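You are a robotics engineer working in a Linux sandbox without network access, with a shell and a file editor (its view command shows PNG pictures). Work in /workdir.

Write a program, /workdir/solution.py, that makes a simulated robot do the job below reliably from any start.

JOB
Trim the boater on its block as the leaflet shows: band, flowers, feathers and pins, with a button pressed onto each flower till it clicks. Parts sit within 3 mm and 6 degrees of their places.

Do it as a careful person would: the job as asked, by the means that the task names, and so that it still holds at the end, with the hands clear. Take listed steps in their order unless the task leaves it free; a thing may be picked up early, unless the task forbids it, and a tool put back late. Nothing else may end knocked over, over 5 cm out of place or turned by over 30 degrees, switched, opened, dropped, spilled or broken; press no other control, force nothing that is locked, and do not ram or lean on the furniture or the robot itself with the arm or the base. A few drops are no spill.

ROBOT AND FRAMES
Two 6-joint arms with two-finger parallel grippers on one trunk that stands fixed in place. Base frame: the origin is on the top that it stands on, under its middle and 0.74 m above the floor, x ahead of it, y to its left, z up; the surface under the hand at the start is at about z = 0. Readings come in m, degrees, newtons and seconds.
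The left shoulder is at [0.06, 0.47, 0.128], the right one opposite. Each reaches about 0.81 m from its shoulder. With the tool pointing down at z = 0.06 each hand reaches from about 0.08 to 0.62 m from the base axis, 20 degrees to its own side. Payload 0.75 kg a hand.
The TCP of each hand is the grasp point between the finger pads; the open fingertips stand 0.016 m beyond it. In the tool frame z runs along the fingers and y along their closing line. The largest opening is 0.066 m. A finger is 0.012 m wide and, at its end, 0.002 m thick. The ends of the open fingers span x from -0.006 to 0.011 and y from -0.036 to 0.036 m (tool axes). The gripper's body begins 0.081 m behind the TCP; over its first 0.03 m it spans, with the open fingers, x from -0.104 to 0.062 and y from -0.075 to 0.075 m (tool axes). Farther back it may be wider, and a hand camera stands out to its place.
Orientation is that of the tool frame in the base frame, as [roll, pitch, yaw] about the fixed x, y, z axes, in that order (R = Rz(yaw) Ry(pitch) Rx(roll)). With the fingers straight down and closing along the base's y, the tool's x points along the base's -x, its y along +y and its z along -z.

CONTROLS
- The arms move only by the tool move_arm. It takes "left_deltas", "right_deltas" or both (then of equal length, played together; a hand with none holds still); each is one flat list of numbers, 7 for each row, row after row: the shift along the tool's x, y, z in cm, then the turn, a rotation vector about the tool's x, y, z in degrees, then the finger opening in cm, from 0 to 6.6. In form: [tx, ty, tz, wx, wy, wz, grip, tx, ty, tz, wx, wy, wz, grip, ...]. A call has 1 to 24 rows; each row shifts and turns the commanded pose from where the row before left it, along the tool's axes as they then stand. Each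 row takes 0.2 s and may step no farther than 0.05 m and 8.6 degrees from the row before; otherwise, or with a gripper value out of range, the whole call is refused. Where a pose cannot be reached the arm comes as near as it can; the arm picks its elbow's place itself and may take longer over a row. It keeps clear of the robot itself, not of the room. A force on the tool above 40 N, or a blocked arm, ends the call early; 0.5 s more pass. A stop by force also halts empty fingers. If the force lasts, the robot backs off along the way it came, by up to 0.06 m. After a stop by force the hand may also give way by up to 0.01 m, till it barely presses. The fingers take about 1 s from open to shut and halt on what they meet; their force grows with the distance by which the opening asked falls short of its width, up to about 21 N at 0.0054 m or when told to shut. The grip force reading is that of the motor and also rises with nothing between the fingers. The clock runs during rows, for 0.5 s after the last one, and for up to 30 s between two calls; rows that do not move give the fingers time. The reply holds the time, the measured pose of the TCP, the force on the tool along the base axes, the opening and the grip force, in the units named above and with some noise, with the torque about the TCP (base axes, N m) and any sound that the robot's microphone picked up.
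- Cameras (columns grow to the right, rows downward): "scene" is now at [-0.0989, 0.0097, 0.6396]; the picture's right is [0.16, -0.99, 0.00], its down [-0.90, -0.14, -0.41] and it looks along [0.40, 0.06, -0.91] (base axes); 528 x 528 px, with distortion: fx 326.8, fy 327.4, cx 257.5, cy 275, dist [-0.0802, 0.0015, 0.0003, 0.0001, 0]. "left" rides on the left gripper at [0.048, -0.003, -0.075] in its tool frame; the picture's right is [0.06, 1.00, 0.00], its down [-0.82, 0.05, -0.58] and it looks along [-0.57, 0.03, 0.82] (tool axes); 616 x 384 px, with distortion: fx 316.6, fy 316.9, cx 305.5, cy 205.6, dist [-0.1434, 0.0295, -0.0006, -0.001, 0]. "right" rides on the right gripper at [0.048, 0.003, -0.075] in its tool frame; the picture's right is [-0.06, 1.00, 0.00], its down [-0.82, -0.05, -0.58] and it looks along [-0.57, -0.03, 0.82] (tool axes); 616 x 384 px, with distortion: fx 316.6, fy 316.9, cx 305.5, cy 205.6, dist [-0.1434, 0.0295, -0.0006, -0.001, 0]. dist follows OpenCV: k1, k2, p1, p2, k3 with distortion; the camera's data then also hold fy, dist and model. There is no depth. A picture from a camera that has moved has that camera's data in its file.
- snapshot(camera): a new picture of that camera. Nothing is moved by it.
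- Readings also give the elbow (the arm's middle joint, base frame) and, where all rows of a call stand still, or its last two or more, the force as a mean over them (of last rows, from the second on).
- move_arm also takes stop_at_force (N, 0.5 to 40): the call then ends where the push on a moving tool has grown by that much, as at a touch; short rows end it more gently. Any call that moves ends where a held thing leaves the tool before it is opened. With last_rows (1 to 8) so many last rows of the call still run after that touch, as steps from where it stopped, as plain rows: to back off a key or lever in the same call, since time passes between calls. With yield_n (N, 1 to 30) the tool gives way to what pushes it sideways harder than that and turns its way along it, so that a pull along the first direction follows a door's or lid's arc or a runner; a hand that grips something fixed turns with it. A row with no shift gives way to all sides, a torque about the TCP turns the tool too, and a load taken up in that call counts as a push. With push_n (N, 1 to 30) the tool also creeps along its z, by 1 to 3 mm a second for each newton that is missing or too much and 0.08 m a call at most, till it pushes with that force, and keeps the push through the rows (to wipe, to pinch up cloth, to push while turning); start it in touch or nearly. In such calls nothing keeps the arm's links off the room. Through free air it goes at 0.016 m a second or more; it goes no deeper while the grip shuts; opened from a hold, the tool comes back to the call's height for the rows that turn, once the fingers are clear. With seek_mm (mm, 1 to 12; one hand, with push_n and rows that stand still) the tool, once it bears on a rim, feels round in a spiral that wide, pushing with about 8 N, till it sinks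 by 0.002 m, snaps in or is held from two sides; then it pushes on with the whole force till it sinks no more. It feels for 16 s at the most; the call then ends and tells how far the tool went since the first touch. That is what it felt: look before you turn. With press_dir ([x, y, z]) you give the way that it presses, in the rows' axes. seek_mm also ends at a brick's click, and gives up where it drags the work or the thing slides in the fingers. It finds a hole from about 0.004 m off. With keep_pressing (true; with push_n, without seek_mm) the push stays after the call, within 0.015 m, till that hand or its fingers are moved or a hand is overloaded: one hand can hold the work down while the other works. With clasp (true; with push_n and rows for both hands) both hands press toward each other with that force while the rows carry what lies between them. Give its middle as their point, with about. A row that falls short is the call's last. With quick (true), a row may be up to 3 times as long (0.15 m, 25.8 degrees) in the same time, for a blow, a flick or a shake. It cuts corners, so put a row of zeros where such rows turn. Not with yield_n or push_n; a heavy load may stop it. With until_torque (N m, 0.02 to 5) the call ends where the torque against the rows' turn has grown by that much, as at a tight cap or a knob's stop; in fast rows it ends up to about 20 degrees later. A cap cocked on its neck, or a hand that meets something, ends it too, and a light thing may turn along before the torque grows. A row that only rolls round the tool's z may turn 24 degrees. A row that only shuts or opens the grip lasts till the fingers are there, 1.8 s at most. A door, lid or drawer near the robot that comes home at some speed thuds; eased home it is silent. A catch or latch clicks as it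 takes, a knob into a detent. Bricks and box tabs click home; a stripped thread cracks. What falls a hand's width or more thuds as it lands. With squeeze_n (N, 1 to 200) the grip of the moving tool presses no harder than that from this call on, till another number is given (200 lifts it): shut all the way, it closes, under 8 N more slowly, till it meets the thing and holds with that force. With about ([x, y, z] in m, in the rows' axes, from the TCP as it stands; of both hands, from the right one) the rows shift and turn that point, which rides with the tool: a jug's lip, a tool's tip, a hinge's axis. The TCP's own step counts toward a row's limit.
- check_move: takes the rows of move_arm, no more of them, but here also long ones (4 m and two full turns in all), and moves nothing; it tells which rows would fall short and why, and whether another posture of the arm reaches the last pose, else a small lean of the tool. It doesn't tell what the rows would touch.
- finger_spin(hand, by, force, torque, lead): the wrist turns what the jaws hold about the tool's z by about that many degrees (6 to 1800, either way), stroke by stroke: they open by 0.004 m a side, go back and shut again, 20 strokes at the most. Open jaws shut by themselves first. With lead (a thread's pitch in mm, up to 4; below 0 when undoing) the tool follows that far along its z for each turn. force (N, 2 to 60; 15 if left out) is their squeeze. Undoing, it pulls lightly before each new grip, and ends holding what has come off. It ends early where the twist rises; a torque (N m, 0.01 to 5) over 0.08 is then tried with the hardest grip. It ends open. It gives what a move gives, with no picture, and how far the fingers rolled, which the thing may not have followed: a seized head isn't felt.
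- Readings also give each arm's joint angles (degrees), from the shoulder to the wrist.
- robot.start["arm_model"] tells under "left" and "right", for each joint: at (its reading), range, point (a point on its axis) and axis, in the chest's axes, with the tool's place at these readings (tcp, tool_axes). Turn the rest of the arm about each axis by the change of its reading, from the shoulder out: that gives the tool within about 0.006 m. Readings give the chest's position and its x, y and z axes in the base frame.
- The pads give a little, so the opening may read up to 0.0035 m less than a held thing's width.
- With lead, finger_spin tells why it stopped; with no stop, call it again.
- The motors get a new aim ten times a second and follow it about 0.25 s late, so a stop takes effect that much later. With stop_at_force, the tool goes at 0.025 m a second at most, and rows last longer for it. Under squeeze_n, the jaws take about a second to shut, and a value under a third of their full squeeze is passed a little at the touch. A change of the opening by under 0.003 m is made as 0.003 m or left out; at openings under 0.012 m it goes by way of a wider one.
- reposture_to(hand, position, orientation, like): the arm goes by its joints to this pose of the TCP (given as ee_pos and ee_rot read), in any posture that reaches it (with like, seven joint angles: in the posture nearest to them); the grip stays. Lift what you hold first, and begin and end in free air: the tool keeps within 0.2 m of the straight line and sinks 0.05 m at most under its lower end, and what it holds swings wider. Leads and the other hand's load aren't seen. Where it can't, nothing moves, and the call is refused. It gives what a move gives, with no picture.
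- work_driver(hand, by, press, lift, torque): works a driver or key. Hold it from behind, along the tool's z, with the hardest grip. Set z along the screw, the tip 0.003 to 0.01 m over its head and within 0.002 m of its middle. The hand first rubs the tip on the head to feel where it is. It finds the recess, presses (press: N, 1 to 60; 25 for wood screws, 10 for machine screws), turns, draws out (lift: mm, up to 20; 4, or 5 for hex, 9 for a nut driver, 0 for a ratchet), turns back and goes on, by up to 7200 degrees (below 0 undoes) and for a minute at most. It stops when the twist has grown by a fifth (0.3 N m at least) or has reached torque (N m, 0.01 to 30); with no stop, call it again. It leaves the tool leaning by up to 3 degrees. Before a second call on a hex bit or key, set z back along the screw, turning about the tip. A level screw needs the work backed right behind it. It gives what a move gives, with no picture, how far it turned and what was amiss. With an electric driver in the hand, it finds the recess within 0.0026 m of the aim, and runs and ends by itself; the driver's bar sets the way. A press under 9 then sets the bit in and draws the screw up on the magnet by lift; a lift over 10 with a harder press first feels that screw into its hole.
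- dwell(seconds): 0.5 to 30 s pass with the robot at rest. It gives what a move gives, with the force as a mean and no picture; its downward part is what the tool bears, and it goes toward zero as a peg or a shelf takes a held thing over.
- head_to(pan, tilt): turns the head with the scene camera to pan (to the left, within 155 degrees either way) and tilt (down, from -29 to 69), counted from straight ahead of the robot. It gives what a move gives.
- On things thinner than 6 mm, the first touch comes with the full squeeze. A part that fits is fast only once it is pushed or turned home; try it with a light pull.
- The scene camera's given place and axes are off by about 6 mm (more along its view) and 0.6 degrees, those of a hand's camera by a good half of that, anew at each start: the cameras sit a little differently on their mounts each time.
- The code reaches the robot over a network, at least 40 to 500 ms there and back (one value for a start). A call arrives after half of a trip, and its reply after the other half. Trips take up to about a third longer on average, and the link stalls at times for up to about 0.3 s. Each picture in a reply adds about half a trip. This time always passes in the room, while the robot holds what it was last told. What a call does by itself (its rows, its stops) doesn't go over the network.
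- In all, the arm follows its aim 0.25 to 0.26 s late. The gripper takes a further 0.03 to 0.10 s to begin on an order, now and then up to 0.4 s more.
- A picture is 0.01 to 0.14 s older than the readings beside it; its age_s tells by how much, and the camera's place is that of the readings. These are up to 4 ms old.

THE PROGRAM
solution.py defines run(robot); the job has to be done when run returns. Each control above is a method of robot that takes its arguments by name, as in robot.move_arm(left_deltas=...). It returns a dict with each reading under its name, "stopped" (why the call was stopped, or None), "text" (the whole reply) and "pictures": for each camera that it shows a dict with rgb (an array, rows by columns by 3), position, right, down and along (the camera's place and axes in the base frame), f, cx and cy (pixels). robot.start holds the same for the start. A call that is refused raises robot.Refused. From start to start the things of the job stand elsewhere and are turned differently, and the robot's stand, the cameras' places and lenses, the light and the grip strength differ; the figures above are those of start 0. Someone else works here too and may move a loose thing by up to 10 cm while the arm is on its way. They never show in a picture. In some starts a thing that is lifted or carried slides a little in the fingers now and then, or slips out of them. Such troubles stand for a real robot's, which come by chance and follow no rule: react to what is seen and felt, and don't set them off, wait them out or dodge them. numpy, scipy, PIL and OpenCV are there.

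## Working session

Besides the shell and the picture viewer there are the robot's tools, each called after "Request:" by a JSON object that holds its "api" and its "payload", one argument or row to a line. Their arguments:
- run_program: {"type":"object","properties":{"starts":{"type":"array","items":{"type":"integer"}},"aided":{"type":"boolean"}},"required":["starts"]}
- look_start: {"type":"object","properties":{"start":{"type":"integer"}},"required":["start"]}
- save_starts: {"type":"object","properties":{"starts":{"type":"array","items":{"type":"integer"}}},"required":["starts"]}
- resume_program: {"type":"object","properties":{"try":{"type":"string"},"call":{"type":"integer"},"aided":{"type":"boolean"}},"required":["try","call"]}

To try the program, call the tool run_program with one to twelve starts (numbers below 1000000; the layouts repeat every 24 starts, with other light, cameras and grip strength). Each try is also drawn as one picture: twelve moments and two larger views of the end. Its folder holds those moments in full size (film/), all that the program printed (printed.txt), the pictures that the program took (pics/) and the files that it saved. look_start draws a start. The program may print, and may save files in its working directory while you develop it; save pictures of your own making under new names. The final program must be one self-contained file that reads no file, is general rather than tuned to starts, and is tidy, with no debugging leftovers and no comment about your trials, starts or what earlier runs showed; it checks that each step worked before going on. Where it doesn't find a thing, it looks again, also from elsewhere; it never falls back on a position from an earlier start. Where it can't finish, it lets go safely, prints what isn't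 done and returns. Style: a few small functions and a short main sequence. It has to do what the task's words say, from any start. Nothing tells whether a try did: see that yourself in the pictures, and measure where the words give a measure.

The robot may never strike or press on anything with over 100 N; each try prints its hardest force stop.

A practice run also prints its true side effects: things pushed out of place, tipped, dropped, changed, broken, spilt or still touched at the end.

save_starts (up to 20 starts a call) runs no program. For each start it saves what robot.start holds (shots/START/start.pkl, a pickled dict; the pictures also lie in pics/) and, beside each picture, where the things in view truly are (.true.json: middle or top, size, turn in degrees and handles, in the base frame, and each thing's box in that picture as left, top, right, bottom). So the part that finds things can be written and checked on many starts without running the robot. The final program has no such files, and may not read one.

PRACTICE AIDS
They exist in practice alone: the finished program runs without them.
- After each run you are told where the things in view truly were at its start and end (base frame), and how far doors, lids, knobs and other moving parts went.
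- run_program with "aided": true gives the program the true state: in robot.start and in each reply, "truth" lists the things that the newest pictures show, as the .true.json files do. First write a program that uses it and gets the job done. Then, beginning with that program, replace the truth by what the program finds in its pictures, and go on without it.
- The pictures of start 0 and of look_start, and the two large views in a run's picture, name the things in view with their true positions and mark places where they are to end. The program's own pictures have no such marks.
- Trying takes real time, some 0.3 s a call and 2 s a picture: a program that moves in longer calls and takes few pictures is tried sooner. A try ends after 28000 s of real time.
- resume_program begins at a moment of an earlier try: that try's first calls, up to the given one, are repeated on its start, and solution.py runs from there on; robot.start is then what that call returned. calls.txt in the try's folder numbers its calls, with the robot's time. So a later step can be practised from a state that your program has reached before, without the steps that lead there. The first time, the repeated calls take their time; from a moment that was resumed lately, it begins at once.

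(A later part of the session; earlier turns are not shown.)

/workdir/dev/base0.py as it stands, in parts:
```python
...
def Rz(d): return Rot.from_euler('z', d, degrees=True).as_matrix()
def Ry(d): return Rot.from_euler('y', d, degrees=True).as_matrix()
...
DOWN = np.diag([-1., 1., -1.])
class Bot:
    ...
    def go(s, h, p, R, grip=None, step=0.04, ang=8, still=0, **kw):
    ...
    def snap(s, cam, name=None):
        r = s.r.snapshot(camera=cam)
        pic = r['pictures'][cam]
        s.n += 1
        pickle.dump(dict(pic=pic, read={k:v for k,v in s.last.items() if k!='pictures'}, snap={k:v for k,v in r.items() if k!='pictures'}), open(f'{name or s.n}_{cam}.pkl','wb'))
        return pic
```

Request:
{"api": "run_program", "payload": {
  "starts": [0],
  "aided": true
}}

```text
start 0: the program ran to its end; ended at 19 s after 21 calls; force stops 0; side effects: none; picture: runs/004_start0/film.png
truly, at the start (base frame, m): navy hat band middle [0.162, 0.279, 0.013], turned -178.0 degrees; green feather middle [0.352, 0.391, 0.07], turned -83.0 degrees; pearl hat pin middle [0.362, 0.292, 0.038], turned -83.0 degrees; purple feather middle [0.358, 0.341, 0.07], turned -83.0 degrees; pearl hat pin middle [0.368, 0.242, 0.038], turned -83.0 degrees; red felt flower middle [0.157, -0.089, 0.006], turned -156.0 degrees; yellow felt flower middle [0.096, 0.114, 0.006], turned -107.0 degrees; pink felt flower middle [0.046, -0.182, 0.006], turned -106.0 degrees; blue felt flower middle [0.196, -0.249, 0.006], turned 85.0 degrees; gilt press button middle [0.227, -0.194, 0.007], turned 107.0 degrees; gilt press button middle [0.267, -0.234, 0.007], turned -24.0 degrees; gilt press button middle [0.379, -0.23, 0.007], turned 63.0 degrees; gilt press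 button middle [0.291, -0.19, 0.007], turned 103.0 degrees; plain boater middle [0.292, 0.02, 0.055], turned -90.0 degrees; leaflet middle [0.537, -0.153, 0.133], turned -92.0 degrees; feather holder middle [0.359, 0.316, 0.014], turned -83.0 degrees
truly, at the end (base frame, m): navy hat band middle [0.162, 0.279, 0.013], turned -178.0 degrees; green feather middle [0.352, 0.391, 0.07], turned -83.0 degrees; pearl hat pin middle [0.362, 0.292, 0.038], turned -83.0 degrees; purple feather middle [0.358, 0.341, 0.07], turned -83.0 degrees; pearl hat pin middle [0.368, 0.242, 0.038], turned -83.0 degrees; red felt flower middle [0.157, -0.089, 0.006], turned -156.0 degrees; yellow felt flower middle [0.096, 0.114, 0.006], turned -107.0 degrees; pink felt flower middle [0.046, -0.182, 0.006], turned -106.0 degrees; blue felt flower middle [0.196, -0.249, 0.006], turned 85.0 degrees; gilt press button middle [0.227, -0.194, 0.007], turned 107.0 degrees; gilt press button middle [0.267, -0.234, 0.007], turned -24.0 degrees; gilt press button middle [0.379, -0.23, 0.007], turned 63.0 degrees; gilt press button middle [0.291, -0.19, 0.007], turned 103.0 degrees; plain boater middle [0.292, 0.02, 0.055], turned -90.0 degrees; leaflet middle [0.537, -0.153, 0.133], turned -92.0 degrees; feather holder middle [0.359, 0.316, 0.014], turned -83.0 degrees
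 0.3] [ 0.7 -0.7 -0.2] F [3.5, 2.4, 3.2] J [26.5, -36.3, 0.0, 107.8, 0.4, 107.5, 26.8] t 3.8 pics []
time: 5.2
left_ee_pos: [0.2522, 0.3493, 0.2984]
left_ee_rot: [-179.6, -0.1, -180.0]
left_wrist_force: [3.7, -3.1, 2.4]
left_wrist_torque: [-0.07, -0.27, 0.03]
left_gripper_width: 0.0661
left_grip_force: 0.1
left_joint angles: [31.8, -23.4, 0.0, 99.8, 0.4, 103.6, 31.8]
left_elbow: [0.005, 0.504, 0.4271]
right_ee_pos: [0.2005, -0.3985, 0.2997]
right_ee_rot: [179.3, 0.5, 179.8]
right_wrist_force: [3.7, 2.4, 3.8]
right_wrist_torque: [0.03, -0.24, -0.05]
right_gripper_width: 0.0661
right_grip_force: 0.1
right_joint angles: [26.4, -36.4, 0.0, 108.0, 0.4, 107.6, 26.7]
right_elbow: [-0.0561, -0.528, 0.405]
chest position: [-0.0001, -0.0001, 0.1279]
chest axes: [[1.0, 0.0, 0.0], [0.0, 1.0, 0.0], [0.0, 0.0, 1.0]]
head pan, tilt: [-15.0, 40.0]
dict_keys(['stopped', 'text', 'time', 'left_ee_pos', 'left_ee_rot', 'left_wrist_force', 'left_wrist_torque', 'left_gripper_width', 'left_grip_force', 'left_joint angles', 'left_elbow', 'right_ee_pos', 'right_ee_rot', 'right_wrist_force', 'right_wrist_torque', 'right_gripper_width', 'right_grip_force', 'right_joint angles', 'right_elbow', 'chest position', 'chest axes', 'head pan, tilt', 'truth', 'pictures'])
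right cmd [ 460. -300.  270.] err [-5.7 -3.3  1.7] [ 0.2  0.9 -0.1] F [-6.1, -3.9, -3.9] J [30.5, -6.0, 0.0, 95.2, -18.6, 61.8, 35.2] t 7.6 pics []
right cmd [ 460. -200.  270.] err [-1.8 -2.7  1.2] [0.2 0.5 0.2] F [-6.4, -6.4, -4.4] J [43.1, 6.0, 0.0, 81.0, -24.3, 68.1, 47.1] t 9.1 pics []
right cmd [ 460. -100.  270.] err [-4.3  0.8  1.9] [0.2 0.2 0.5] F [-7.2, -9.5, -5.4] J [52.6, 22.3, 0.0, 57.5, -27.2, 78.4, 52.5] t 10.5 pics []
right cmd [460.   0. 270.] err [ -3.1 -31.7   3.9] [0.2 0.1 0.2] F [-3.8, -5.4, -1.2] J [57.1, 46.4, 0.0, 14.6, -28.7, 97.1, 47.7] t 12.0 pics []
right cmd [ 420. -300.  170.] err [ -2.4 -30.5  -0.6] [ 0.3  0.4 -0.1] F [6.9, 3.8, 0.3] J [29.6, -11.6, 0.0, 121.1, -24.4, 42.1, 43.8] t 14.7 pics []
right cmd [ 420. -200.  170.] err [ -5.5 -36.4   1.1] [0.6 0.2 0.2] F [-5.0, -4.8, -2.5] J [44.0, -2.0, 0.0, 110.4, -31.0, 49.0, 59.9] t 16.1 pics []
right cmd [ 420. -100.  170.] err [ -4.4 -36.5   2.5] [0.3 0.1 0.2] F [-4.7, -6.6, -2.1] J [54.0, 11.8, 0.0, 92.3, -32.7, 57.9, 67.1] t 17.5 pics []
right cmd [420.   0. 170.] err [ -3.4 -35.6   2.2] [ 0.1 -0.2  0.2] F [-6.2, -9.5, -3.2] J [60.9, 29.0, 0.0, 66.0, -32.4, 69.3, 68.1] t 18.9 pics []
dict_keys(['stopped', 'text', 'taken', 'truth', 'pictures'])
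```

```bash
cd /workdir/runs/004_start0; ls . pics film; head -20 printed.txt; cat calls.txt | head -30; python3 -c "
import cv2,numpy as np,glob
fs=sorted(glob.glob('pics/*_right.png'));print(fs)
ims=[cv2.imread(f)[::-1,::-1] for f in fs][-9:-1]
cv2.imwrite('/workdir/pics/a.png',np.vstack([np.hstack(ims[i:i+2]) for i in range(0,8,2)]))
"
```

```text
.:
1_scene.pkl
2_right.pkl
3_right.pkl
4_right.pkl
5_right.pkl
6_right.pkl
7_right.pkl
8_right.pkl
9_right.pkl
calls.txt
film
film.png
pics
printed.txt
solution.py

film:
00_0s.png
01_0s.png
02_5s.png
03_5s.png
04_5s.png
05_5s.png
06_11s.png
07_11s.png
08_16s.png
09_16s.png
10_19s.png
11_19s.png

pics:
000_left.json
000_left.png
000_right.json
000_right.png
000_scene.json
000_scene.png
005_scene.json
005_scene.png
007_right.json
007_right.png
009_right.json
009_right.png
012_right.json
012_right.png
014_right.json
014_right.png
016_right.json
016_right.png
019_right.json
019_right.png
021_right.json
021_right.png
023_right.json
023_right.png
024_right.json
024_right.png
left cmd [250. 350. 300.] err [ 3.4 -1.3 -1.2] [-0.4 -0.2  0.1] F [5.0, -2.6, 3.6] J [31.8, -23.4, 0.0, 99.6, 0.3, 103.5, 31.9] t 1.4 pics []
time: 1.4
left_ee_pos: [0.2534, 0.3487, 0.2988]
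left_ee_rot: [-179.6, 0.2, -179.9]
left_wrist_force: [5.0, -2.6, 3.6]
left_wrist_torque: [-0.12, -0.26, 0.04]
left_gripper_width: 0.0661
left_grip_force: 0.1
left_joint angles: [31.8, -23.4, 0.0, 99.6, 0.3, 103.5, 31.9]
left_elbow: [0.005, 0.504, 0.4271]
right_ee_pos: [0.3438, -0.0809, 0.2475]
right_ee_rot: [-179.1, -0.6, -179.8]
right_wrist_force: [3.0, 4.1, 2.2]
right_wrist_torque: [-0.04, 0.02, -0.01]
right_gripper_width: 0.0661
right_grip_force: 0.1
right_joint angles: [53.9, 29.1, 0.0, 44.3, 0.0, 107.7, 53.6]
right_elbow: [0.1773, -0.31, 0.361]
left joints allow a turn about the tool's z of: [200.0, -140.0]
chest position: [-0.0001, -0.0001, 0.1279]
1 1.4 s move_arm
2 3.8 s move_arm
3 5.2 s head_to
4 5.3 s snapshot
5 7.6 s move_arm
6 7.7 s snapshot
7 9.1 s move_arm
8 9.2 s snapshot
9 10.5 s move_arm
10 10.6 s snapshot
11 12.0 s move_arm
12 12.1 s snapshot
13 14.7 s move_arm
14 14.8 s snapshot
15 16.1 s move_arm
16 16.2 s snapshot
17 17.5 s move_arm
18 17.6 s snapshot
19 18.9 s move_arm
20 19.0 s snapshot
21 19.1 s snapshot
['pics/000_right.png', 'pics/007_right.png', 'pics/009_right.png', 'pics/012_right.png', 'pics/014_right.png', 'pics/016_right.png', 'pics/019_right.png', 'pics/021_right.png', 'pics/023_right.png', 'pics/024_right.png']
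```

View /workdir/pics/a.png

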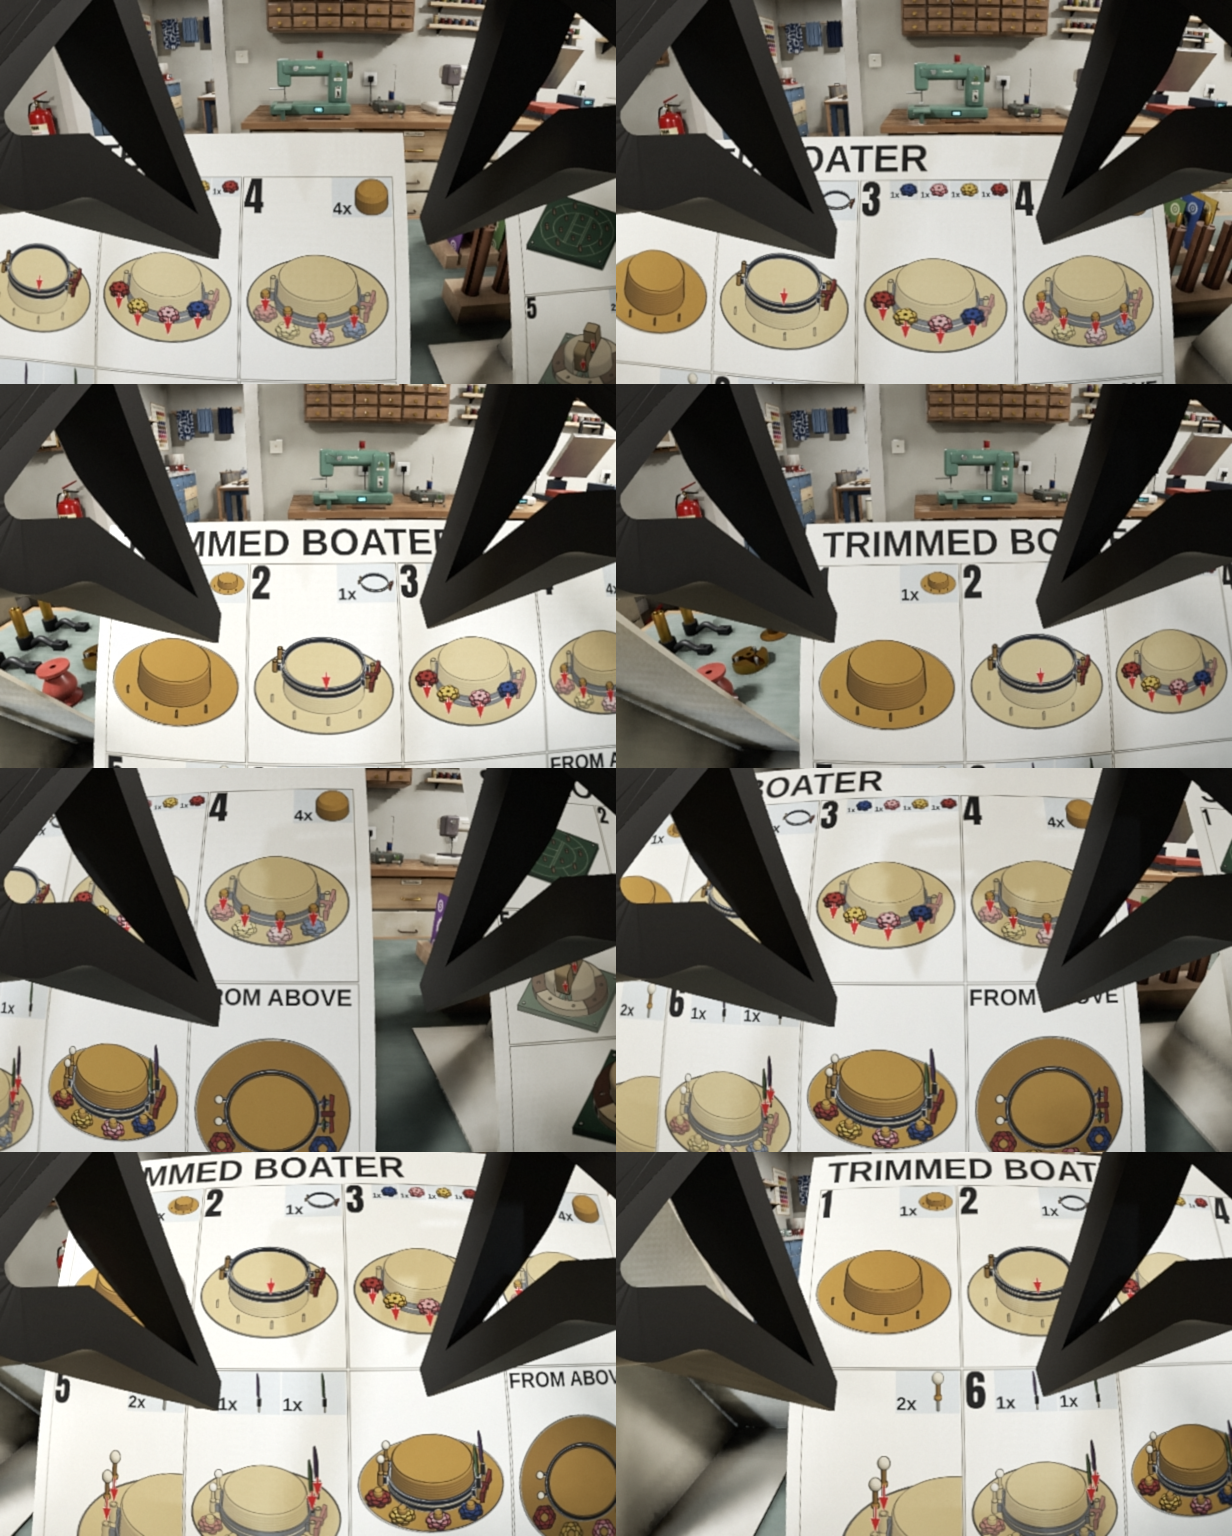

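View /workdir/runs/004_start0/film.png

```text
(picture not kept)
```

```bash
cd /workdir; cat > dev/e2.py <<'EOF'
def look(b, h, target, dist, pitch, yaw=0, name=None, off=0.22):
    # camera looks at target; pitch: tool pitch
    R = Rz(yaw)@Ry(pitch)@DOWN
    along = np.array([-0.57,0,0.82]); down=np.array([-0.82,0,-0.57])
    d = along - off*1.6*down; d/=np.linalg.norm(d)
    cam = np.array(target) - R@d*dist
    p = cam - R@np.array([0.048,0,-0.075])
    b.go(h,p,R,still=2)
    return b.snap(h,name)
def run(robot):
    b = Bot(robot)
    T={t['name']:t for t in robot.start['truth']}
    print([ (t['name'],t['centre']) for t in robot.start['truth']])
    b.go('left', [0.25,0.35,0.3], DOWN)
    b.go('right', [0.3,-0.25,0.25], DOWN)
    for y in (-0.31,-0.2,-0.10,0.0):
        look(b,'right',[0.50,y,0.055],0.15,-30)
    b.go('right', [0.3,-0.25,0.2], DOWN)
    for tg in ([0.379,-0.23,0.007],[0.196,-0.249,0.006]):
        for pitch in (0,-30,20):
            look(b,'right',tg,0.125,pitch)
        b.go('right', [0.3,-0.25,0.15], DOWN)
    b.go('right', [0.2,-0.1,0.2], DOWN)
    look(b,'right',[0.2,0.0,0.035],0.14,-20)
    look(b,'right',[0.22,0.0,0.035],0.2,0)
    b.go('right', [0.3,-0.25,0.25], DOWN)
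    for yaw in (0,-60):
        look(b,'left',[0.255,0.28,0.02],0.13,-10,yaw)
        b.go('left', [0.25,0.3,0.2], DOWN)
    look(b,'left',[0.162,0.279,0.02],0.25,15,0)
    look(b,'left',[0.07,0.279,0.02],0.13,15,-90)
    look(b,'left',[0.07,0.279,0.02],0.13,-15,-90)
    b.go('left', [0.25,0.3,0.2], DOWN)
    look(b,'left',[0.365,0.267,0.04],0.13,-30,0)
    look(b,'left',[0.355,0.367,0.06],0.17,-30,0)
    b.go('left', [0.25,0.3,0.25], DOWN)
EOF
cat dev/base0.py dev/e2.py > solution.py
```

```text
(no output)
```

Request:
{"api": "run_program", "payload": {
  "starts": [0],
  "aided": true
}}

```text
start 0: the program ran to its end; ended at 61 s after 49 calls; force stops 0; side effects: none; picture: runs/005_start0/film.png
truly, at the start (base frame, m): navy hat band middle [0.162, 0.279, 0.013], turned -178.0 degrees; green feather middle [0.352, 0.391, 0.07], turned -83.0 degrees; pearl hat pin middle [0.362, 0.292, 0.038], turned -83.0 degrees; purple feather middle [0.358, 0.341, 0.07], turned -83.0 degrees; pearl hat pin middle [0.368, 0.242, 0.038], turned -83.0 degrees; red felt flower middle [0.157, -0.089, 0.006], turned -156.0 degrees; yellow felt flower middle [0.096, 0.114, 0.006], turned -107.0 degrees; pink felt flower middle [0.046, -0.182, 0.006], turned -106.0 degrees; blue felt flower middle [0.196, -0.249, 0.006], turned 85.0 degrees; gilt press button middle [0.227, -0.194, 0.007], turned 107.0 degrees; gilt press button middle [0.267, -0.234, 0.007], turned -24.0 degrees; gilt press button middle [0.379, -0.23, 0.007], turned 63.0 degrees; gilt press button middle [0.291, -0.19, 0.007], turned 103.0 degrees; plain boater middle [0.292, 0.02, 0.055], turned -90.0 degrees; leaflet middle [0.537, -0.153, 0.133], turned -92.0 degrees;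 feather holder middle [0.359, 0.316, 0.014], turned -83.0 degrees
truly, at the end (base frame, m): navy hat band middle [0.162, 0.279, 0.013], turned -178.0 degrees; green feather middle [0.352, 0.391, 0.07], turned -83.0 degrees; pearl hat pin middle [0.362, 0.292, 0.038], turned -83.0 degrees; purple feather middle [0.358, 0.341, 0.07], turned -83.0 degrees; pearl hat pin middle [0.368, 0.242, 0.038], turned -83.0 degrees; red felt flower middle [0.157, -0.089, 0.006], turned -156.0 degrees; yellow felt flower middle [0.096, 0.114, 0.006], turned -107.0 degrees; pink felt flower middle [0.046, -0.182, 0.006], turned -106.0 degrees; blue felt flower middle [0.196, -0.249, 0.006], turned 85.0 degrees; gilt press button middle [0.227, -0.194, 0.007], turned 107.0 degrees; gilt press button middle [0.267, -0.234, 0.007], turned -24.0 degrees; gilt press button middle [0.379, -0.23, 0.007], turned 63.0 degrees; gilt press button middle [0.291, -0.19, 0.007], turned 103.0 degrees; feather holder middle [0.359, 0.316, 0.014], turned -83.0 degrees; short brim piece middle [0.29, -0.39, 0.012], turned 90.0 degrees; long brim piece middle [0.29, -0.47, 0.012], turned 0.0 degrees
cs []
right cmd [ 225.5 -249.    43.7] err [-0.3 -0.1  0.8] [ 0.5 -0.3  0.1] F [-5.2, -3.8, 0.0] J [43.3, 5.2, 0.0, 123.8, 15.0, 66.1, 35.2] t 27.7 pics []
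right cmd [ 300. -250.  150.] err [-2.3 -0.3 -6.8] [-0.3  1.   0.1] F [1.0, 0.8, -6.0] J [42.4, -3.7, 0.0, 110.8, 0.5, 73.9, 42.1] t 29.3 pics []
right cmd [ 200. -100.  200.] err [-1.3 -5.  -0.8] [ 0.2 -0.3  0.3] F [-2.5, -8.1, -4.4] J [69.3, 6.0, 0.0, 88.1, -0.2, 85.6, 69.0] t 30.9 pics []
right cmd [189.6   0.   95. ] err [-1.6 -4.4  0.1] [-0.4 -0.2  0.1] F [-1.2, -7.3, 0.1] J [82.8, 25.8, 0.0, 81.6, -21.1, 71.5, 89.2] t 32.7 pics []
right cmd [214.8   0.  152.8] err [ 0.7 -1.6  2.1] [-0.  -0.8 -0.2] F [-2.7, -10.0, -2.4] J [71.9, 27.8, 0.0, 64.3, -0.7, 87.6, 72.1] t 34.5 pics []
right cmd [ 300. -250.  250.] err [ 1.1  2.7 -1.5] [ 0.2 -0.3 -0.2] F [6.6, 6.7, 1.9] J [42.8, -6.1, 0.0, 93.1, 0.0, 92.6, 42.9] t 36.9 pics []
left cmd [259.5 280.   71.9] err [ 2.2 -2.4  3.5] [-0.9 -0.3  0.1] F [1.2, -0.8, 4.0] J [48.7, -11.3, 0.0, 133.9, -9.3, 50.3, 54.4] t 39.1 pics []
left cmd [250. 300. 200.] err [-1.   0.1 -4.8] [ 0.5  0.2 -0.2] F [-0.1, -0.4, -5.0] J [42.1, -19.1, 0.0, 116.0, -0.2, 83.6, 41.9] t 40.7 pics []
left cmd [257.3 276.1  71.9] err [ 1.4 -1.7  5.1] [-0.6 -0.3 -0. ] F [1.6, -1.3, 3.7] J [42.2, -13.2, 0.0, 135.5, 4.4, 47.7, -20.5] t 43.3 pics []
left cmd [250. 300. 200.] err [-0.6 -0.8 -5.5] [ 0.1  0.2 -0.6] F [-1.4, -1.2, -4.6] J [42.0, -19.1, 0.0, 116.2, 0.1, 83.2, 41.4] t 45.7 pics []
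left cmd [187.2 279.  185.1] err [ 1.2 -0.5  3.4] [-0.8 -0.9  0.2] F [1.1, -0.7, 2.9] J [46.8, -18.2, 0.0, 117.7, 10.8, 89.7, 46.0] t 47.2 pics []
left cmd [ 70.  253.   65.1] err [ 2.9 -2.1  2.9] [-0.4 -0.5  0.3] F [1.0, -0.4, 4.1] J [87.5, -6.8, 0.0, 131.7, -1.1, 69.8, -1.6] t 50.8 pics []
left cmd [ 70.  279.   72.1] err [ 2.1 -2.  -0.9] [ 0.1 -0.6 -0. ] F [-0.6, -6.1, 1.4] J [86.0, -34.5, 0.0, 153.3, 0.6, 46.3, -4.5] t 52.8 pics []
left cmd [250. 300. 200.] err [-2.8  0.6 -2. ] [-0.2 -0.2 -0.5] F [-3.6, 2.3, -4.4] J [42.1, -20.0, 0.0, 116.2, 0.1, 83.6, 41.5] t 56.0 pics []
left cmd [351.5 267.   90.3] err [ 2.3 -0.7  4.4] [-0.5 -0.3  0.2] F [0.5, -1.0, 4.0] J [46.4, -5.7, 0.0, 129.1, -34.4, 39.7, 70.3] t 57.8 pics []
left cmd [313.  367.  138.4] err [ 1.7 -5.3 -0.2] [-0.5 -0.1 -0.1] F [5.4, -4.0, -0.7] J [34.6, -28.7, 0.0, 140.0, -23.0, 45.3, 47.6] t 59.6 pics []
left cmd [250. 300. 250.] err [-2.7  2.7 -1.6] [-0.  -0.5 -0.1] F [-3.8, 2.9, -4.4] J [42.1, -20.6, 0.0, 107.1, -0.4, 93.1, 41.9] t 61.2 pics []
```

```bash
cd /workdir/runs/005_start0; head -12 printed.txt | cut -c1-200; cat > /workdir/dev/mont.py <<'EOF'
import cv2,numpy as np,sys
def mont(ims,out,cols=2,scale=1):
    ims=[cv2.resize(i,None,fx=scale,fy=scale,interpolation=cv2.INTER_CUBIC) if scale!=1 else i for i in ims]
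    h=max(i.shape[0] for i in ims);w=max(i.shape[1] for i in ims)
    rows=(len(ims)+cols-1)//cols
    M=np.zeros((rows*h,cols*w,3),np.uint8)
    for k,i in enumerate(ims): M[k//cols*h:k//cols*h+i.shape[0],k%cols*w:k%cols*w+i.shape[1]]=i
    cv2.imwrite(out,M)
EOF
python3 -c "
import sys;sys.path.append('/workdir/dev')
from mont import *
import pickle,glob
fs=sorted(glob.glob('*.pkl'),key=lambda f:int(f.split('_')[0]));print(fs)
ims=[pickle.load(open(f,'rb'))['pic']['rgb'][::-1,::-1,::-1] for f in fs]
mont([i[130:] for i in ims[:4]],'/workdir/pics/a.png',2,1.5)
mont([i[130:,100:500] for i in ims[4:12]],'/workdir/pics/b.png',3,1.5)
mont(ims[12:],'/workdir/pics/c.png',3,1)
"
```

```text
[('navy hat band', [0.162, 0.279, 0.013]), ('green feather', [0.352, 0.391, 0.07]), ('pearl hat pin', [0.362, 0.292, 0.038]), ('purple feather', [0.358, 0.341, 0.07]), ('pearl hat pin', [0.368, 0.242,
left cmd [250. 350. 300.] err [ 3.5 -1.  -0.8] [-0.5 -0.2  0.1] F [5.2, -2.6, 3.7] J [31.8, -23.4, 0.0, 99.5, 0.3, 103.6, 31.9] t 1.4 pics []
right cmd [ 300. -250.  250.] err [ 2.1  2.4 -2.3] [ 0.   0.1 -0.2] F [6.1, 6.4, 3.2] J [42.5, -5.7, 0.0, 92.9, 0.1, 92.9, 42.7] t 3.0 pics []
right cmd [ 472.2 -310.   119.3] err [ 1.4 -1.9  5.8] [ 1.  -0.3  0. ] F [0.4, 0.6, 3.7] J [26.3, 3.4, 0.0, 111.6, -19.6, 38.7, 39.0] t 5.2 pics []
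right cmd [ 472.2 -200.   119.3] err [-1.1 -2.7  0.9] [0.6 0.2 0.1] F [-7.2, -5.9, -1.4] J [40.4, 14.1, 0.0, 97.7, -25.3, 47.2, 54.3] t 7.0 pics []
right cmd [ 472.2 -100.   119.3] err [-3.4  0.9  2.2] [0.4 0.2 0.1] F [-7.2, -9.4, -1.3] J [50.0, 27.4, 0.0, 76.6, -26.2, 58.3, 60.4] t 8.8 pics []
right cmd [472.2   0.  119.3] err [-0.5 -0.8  2.8] [ 0.2 -0.1  0. ] F [-10.4, -15.6, -2.7] J [56.4, 48.0, 0.0, 39.9, -25.4, 75.6, 59.2] t 10.6 pics []
right cmd [ 300. -250.  200.] err [0.9 3.2 0.3] [ 0.1 -0.4  0.2] F [6.0, 5.7, 1.7] J [43.0, -5.8, 0.0, 102.0, -0.2, 83.5, 42.7] t 13.0 pics []
right cmd [ 393.8 -230.    52.5] err [-2.7 -2.4  1.6] [0.  0.  0.2] F [-7.0, -3.8, 0.6] J [35.6, 17.0, 0.0, 101.7, 0.1, 61.4, 35.3] t 15.0 pics []
right cmd [ 369.  -230.    53.8] err [ 1.5 -0.4 -1.8] [-0.1  0.4  0.1] F [6.5, 7.3, -3.0] J [48.5, 6.2, 0.0, 124.1, -39.2, 35.8, 78.0] t 17.0 pics []
right cmd [ 408.5 -230.    44.7] err [-1.1  2.1  4.9] [ 0.6 -0.5  0.6] F [-11.5, -5.4, 2.7] J [30.2, 30.5, 0.0, 82.7, 10.0, 83.7, 26.9] t 19.6 pics []
right cmd [ 300. -250.  150.] err [ 0.   2.7 -1.8] [ 0.4  0.5 -0. ] F [6.1, 5.5, 1.1] J [42.5, -3.8, 0.0, 109.9, 0.6, 74.0, 42.2] t 21.2 pics []
['1_right.pkl', '2_right.pkl', '3_right.pkl', '4_right.pkl', '5_right.pkl', '6_right.pkl', '7_right.pkl', '8_right.pkl', '9_right.pkl', '10_right.pkl', '11_right.pkl', '12_right.pkl', '13_left.pkl', '14_left.pkl', '15_left.pkl', '16_left.pkl', '17_left.pkl', '18_left.pkl', '19_left.pkl']
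```

View /workdir/pics/a.png

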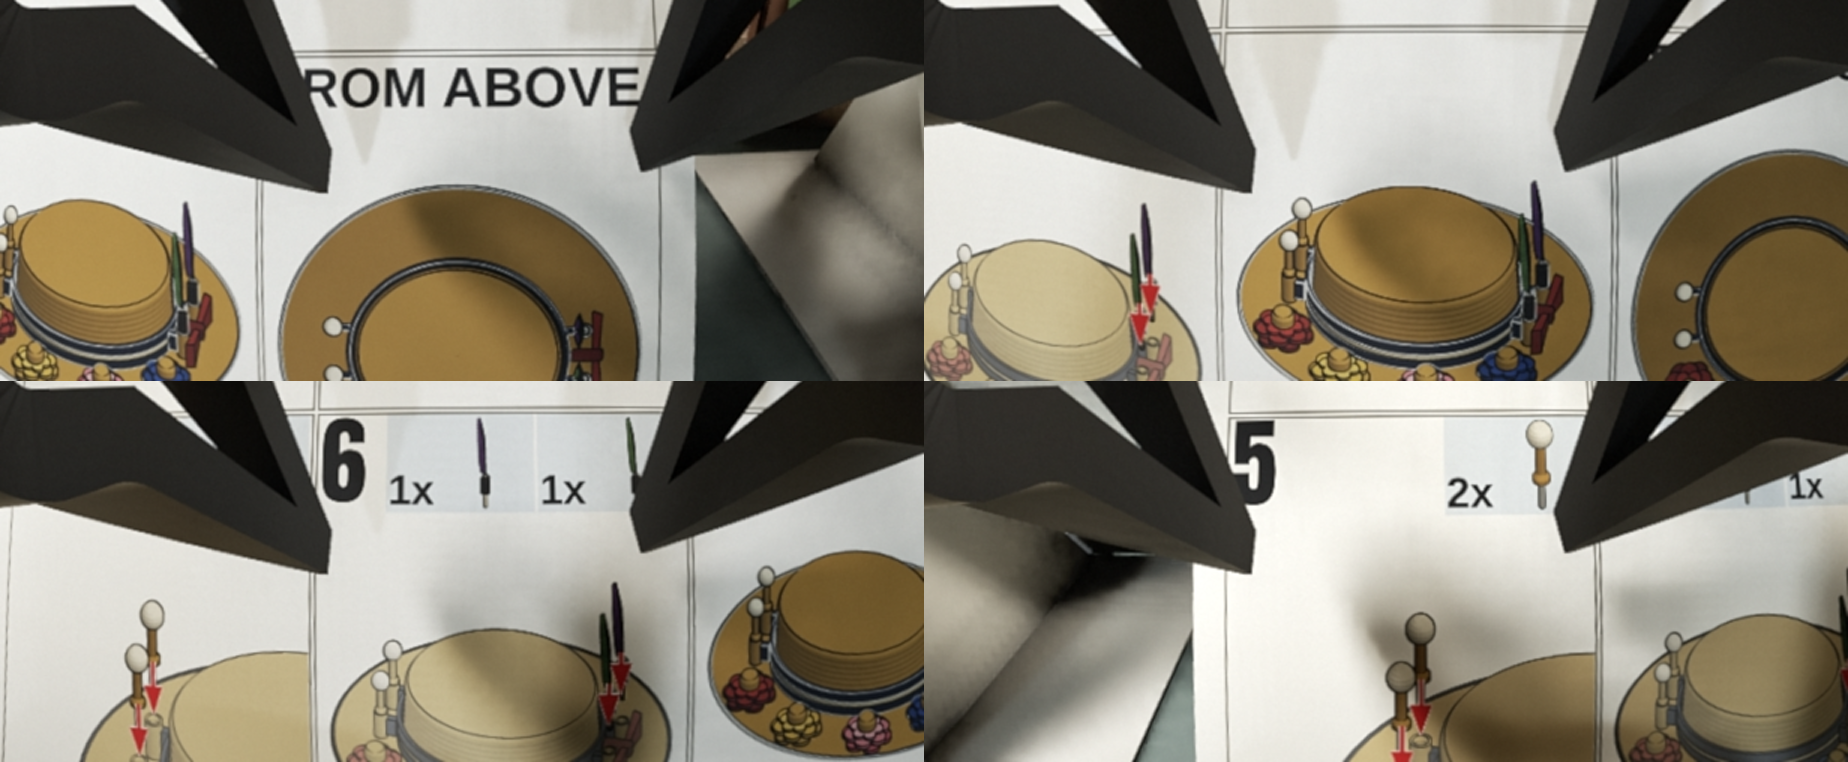

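View /workdir/pics/b.png

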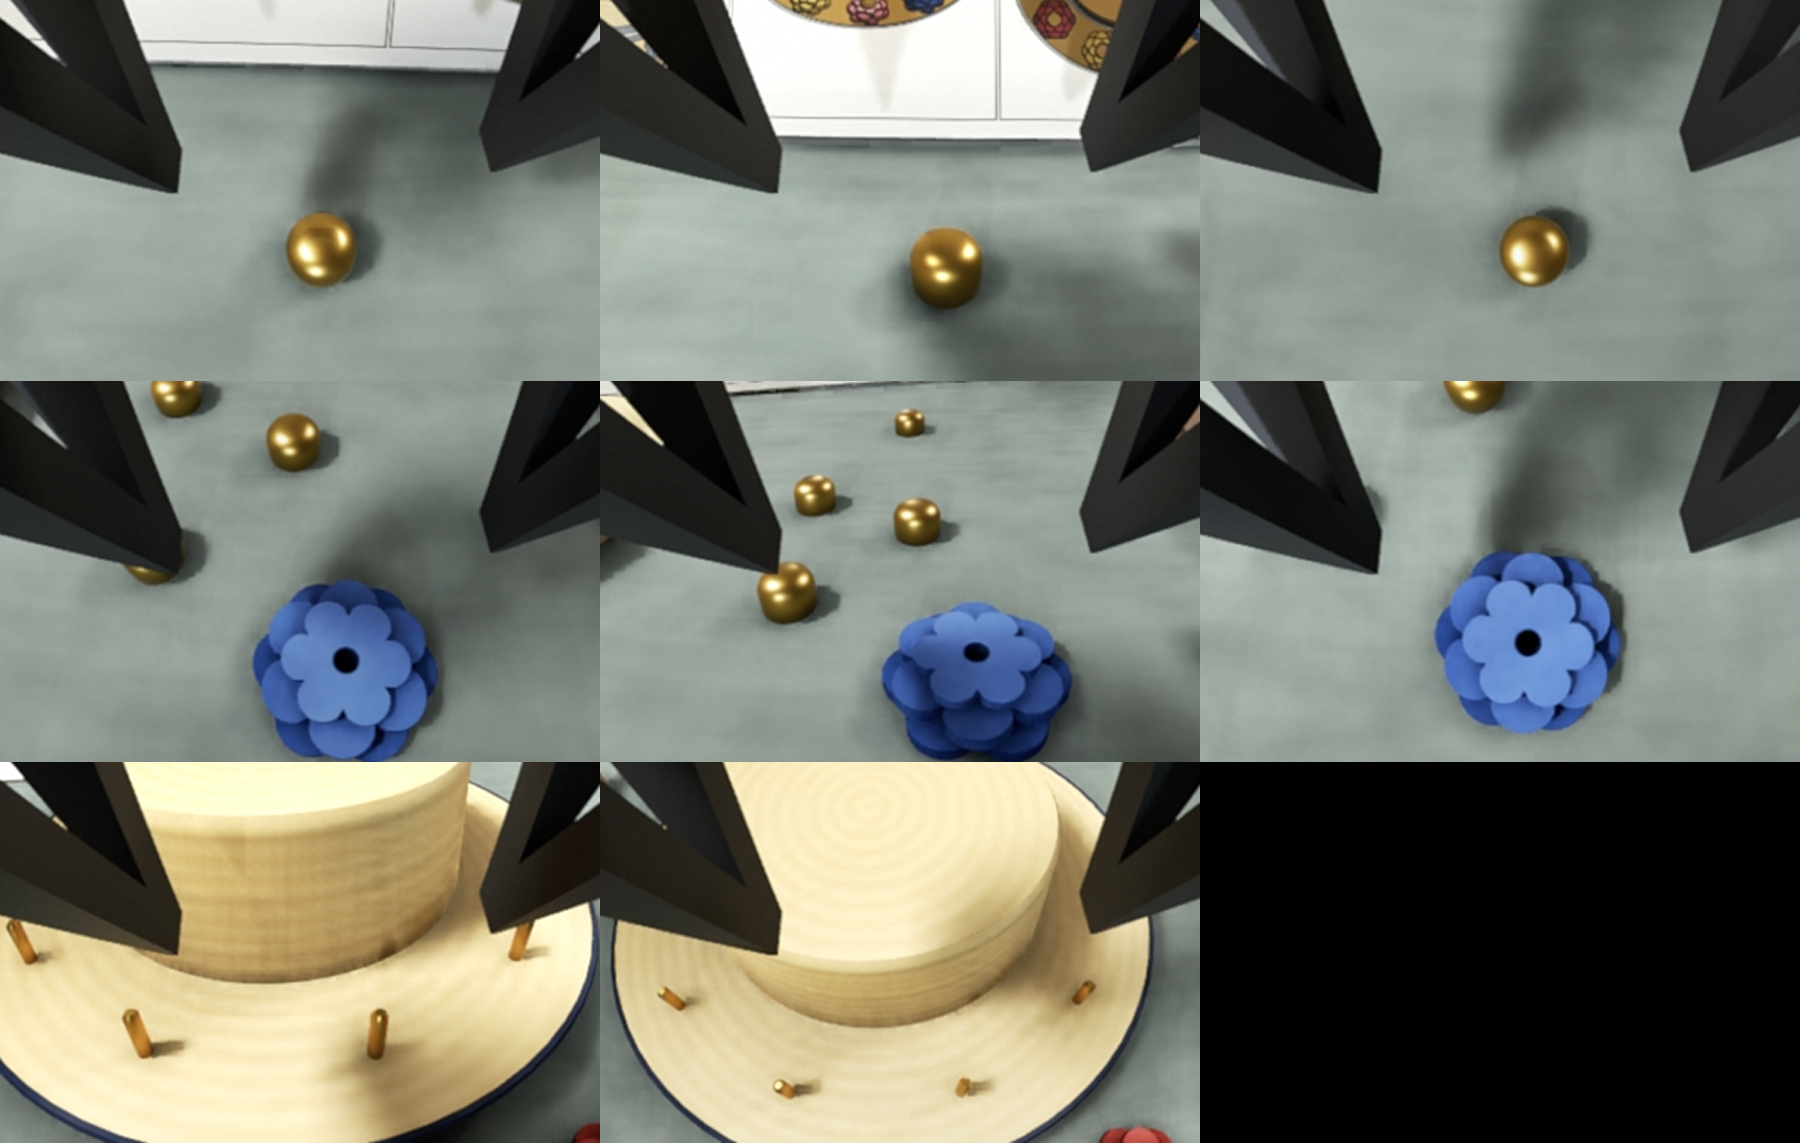

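View /workdir/pics/c.png

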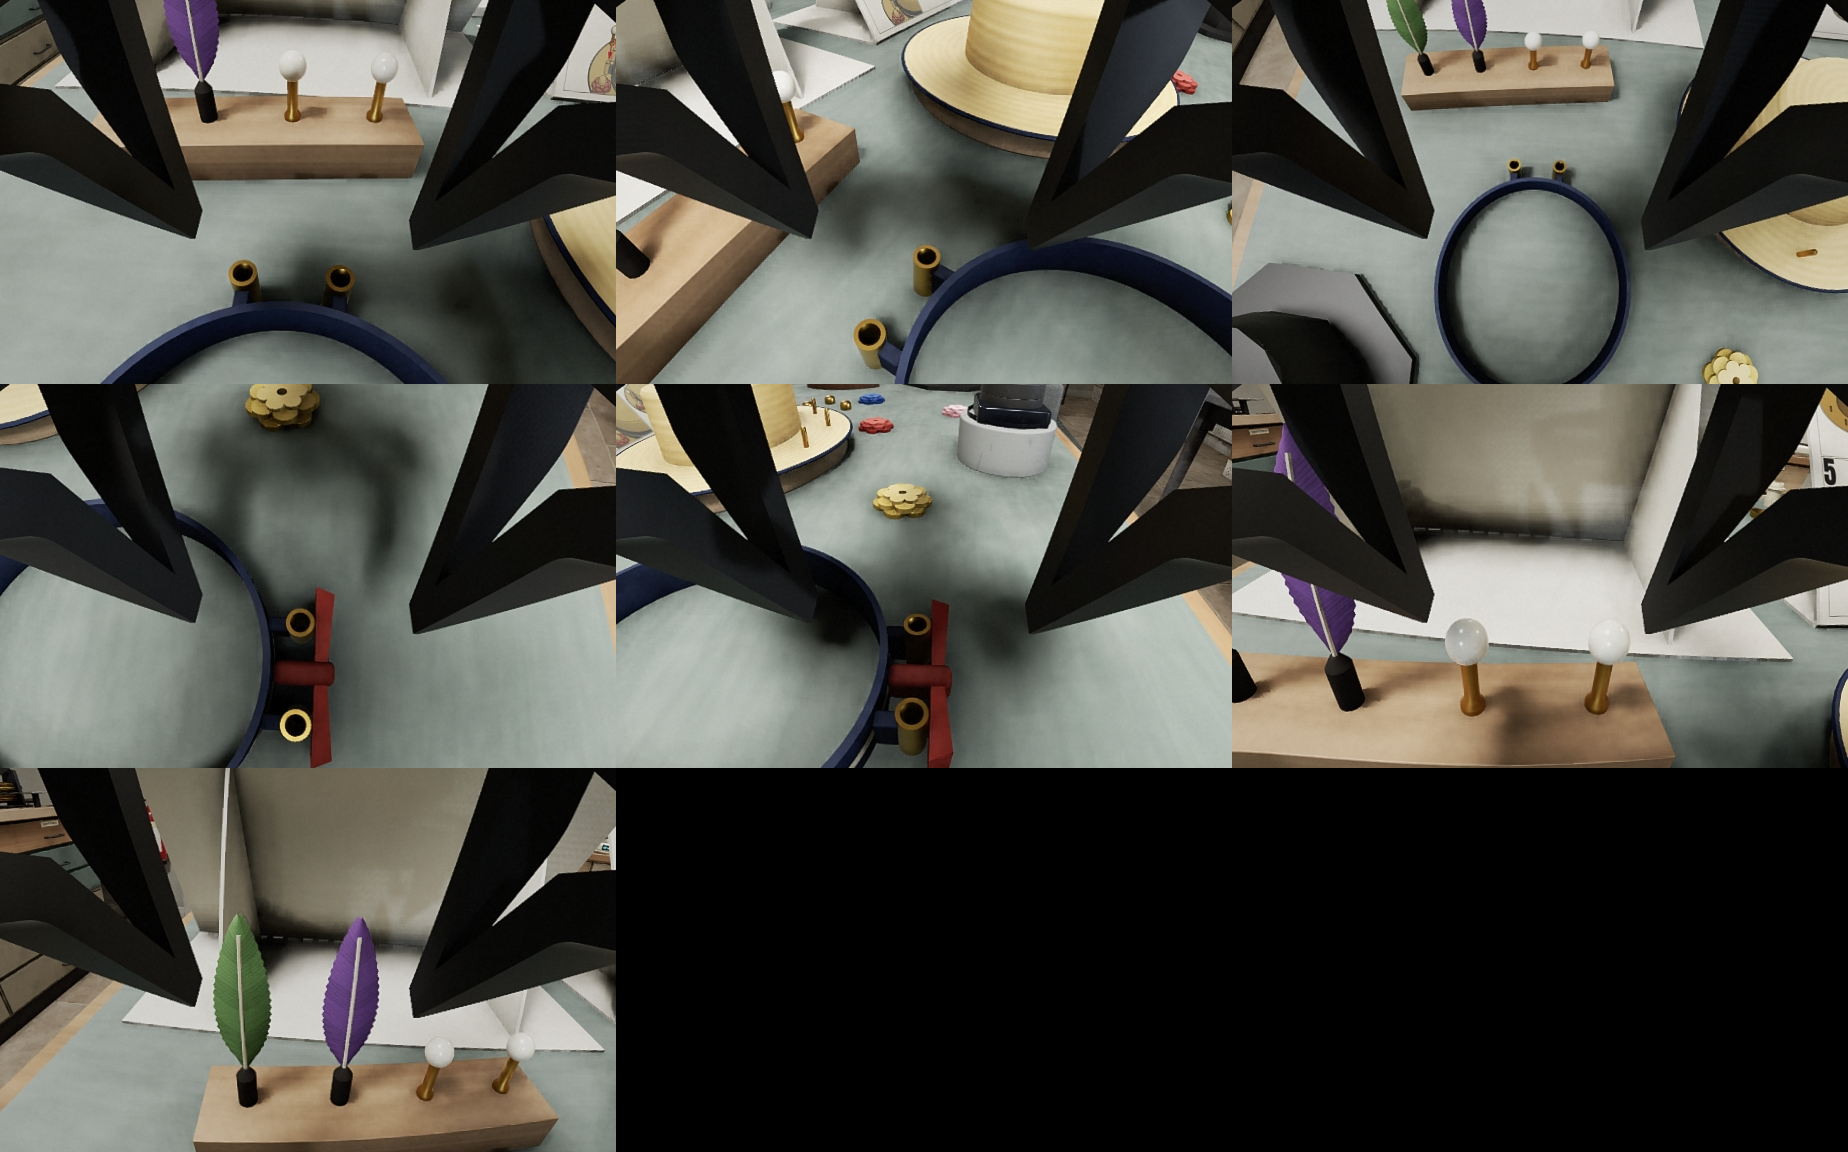

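```bash
cd /workdir; python3 -c "
import sys;sys.path.append('/workdir/dev')
from mont import *
ims=[cv2.imread(f'shots/{i}/pics/000_right.png')[::-1,::-1][:250,60:480].copy() for i in range(24)]
for i,m in enumerate(ims): cv2.putText(m,str(i),(5,20),0,0.7,(0,255,255),2)
mont(ims,'pics/a.png',4,1)
ims=[cv2.imread(f'shots/{i}/pics/000_scene.png')[60:460] for i in range(12,24)]
mont(ims,'pics/b.png',4,0.85)
"
```

```text
(no output)
```

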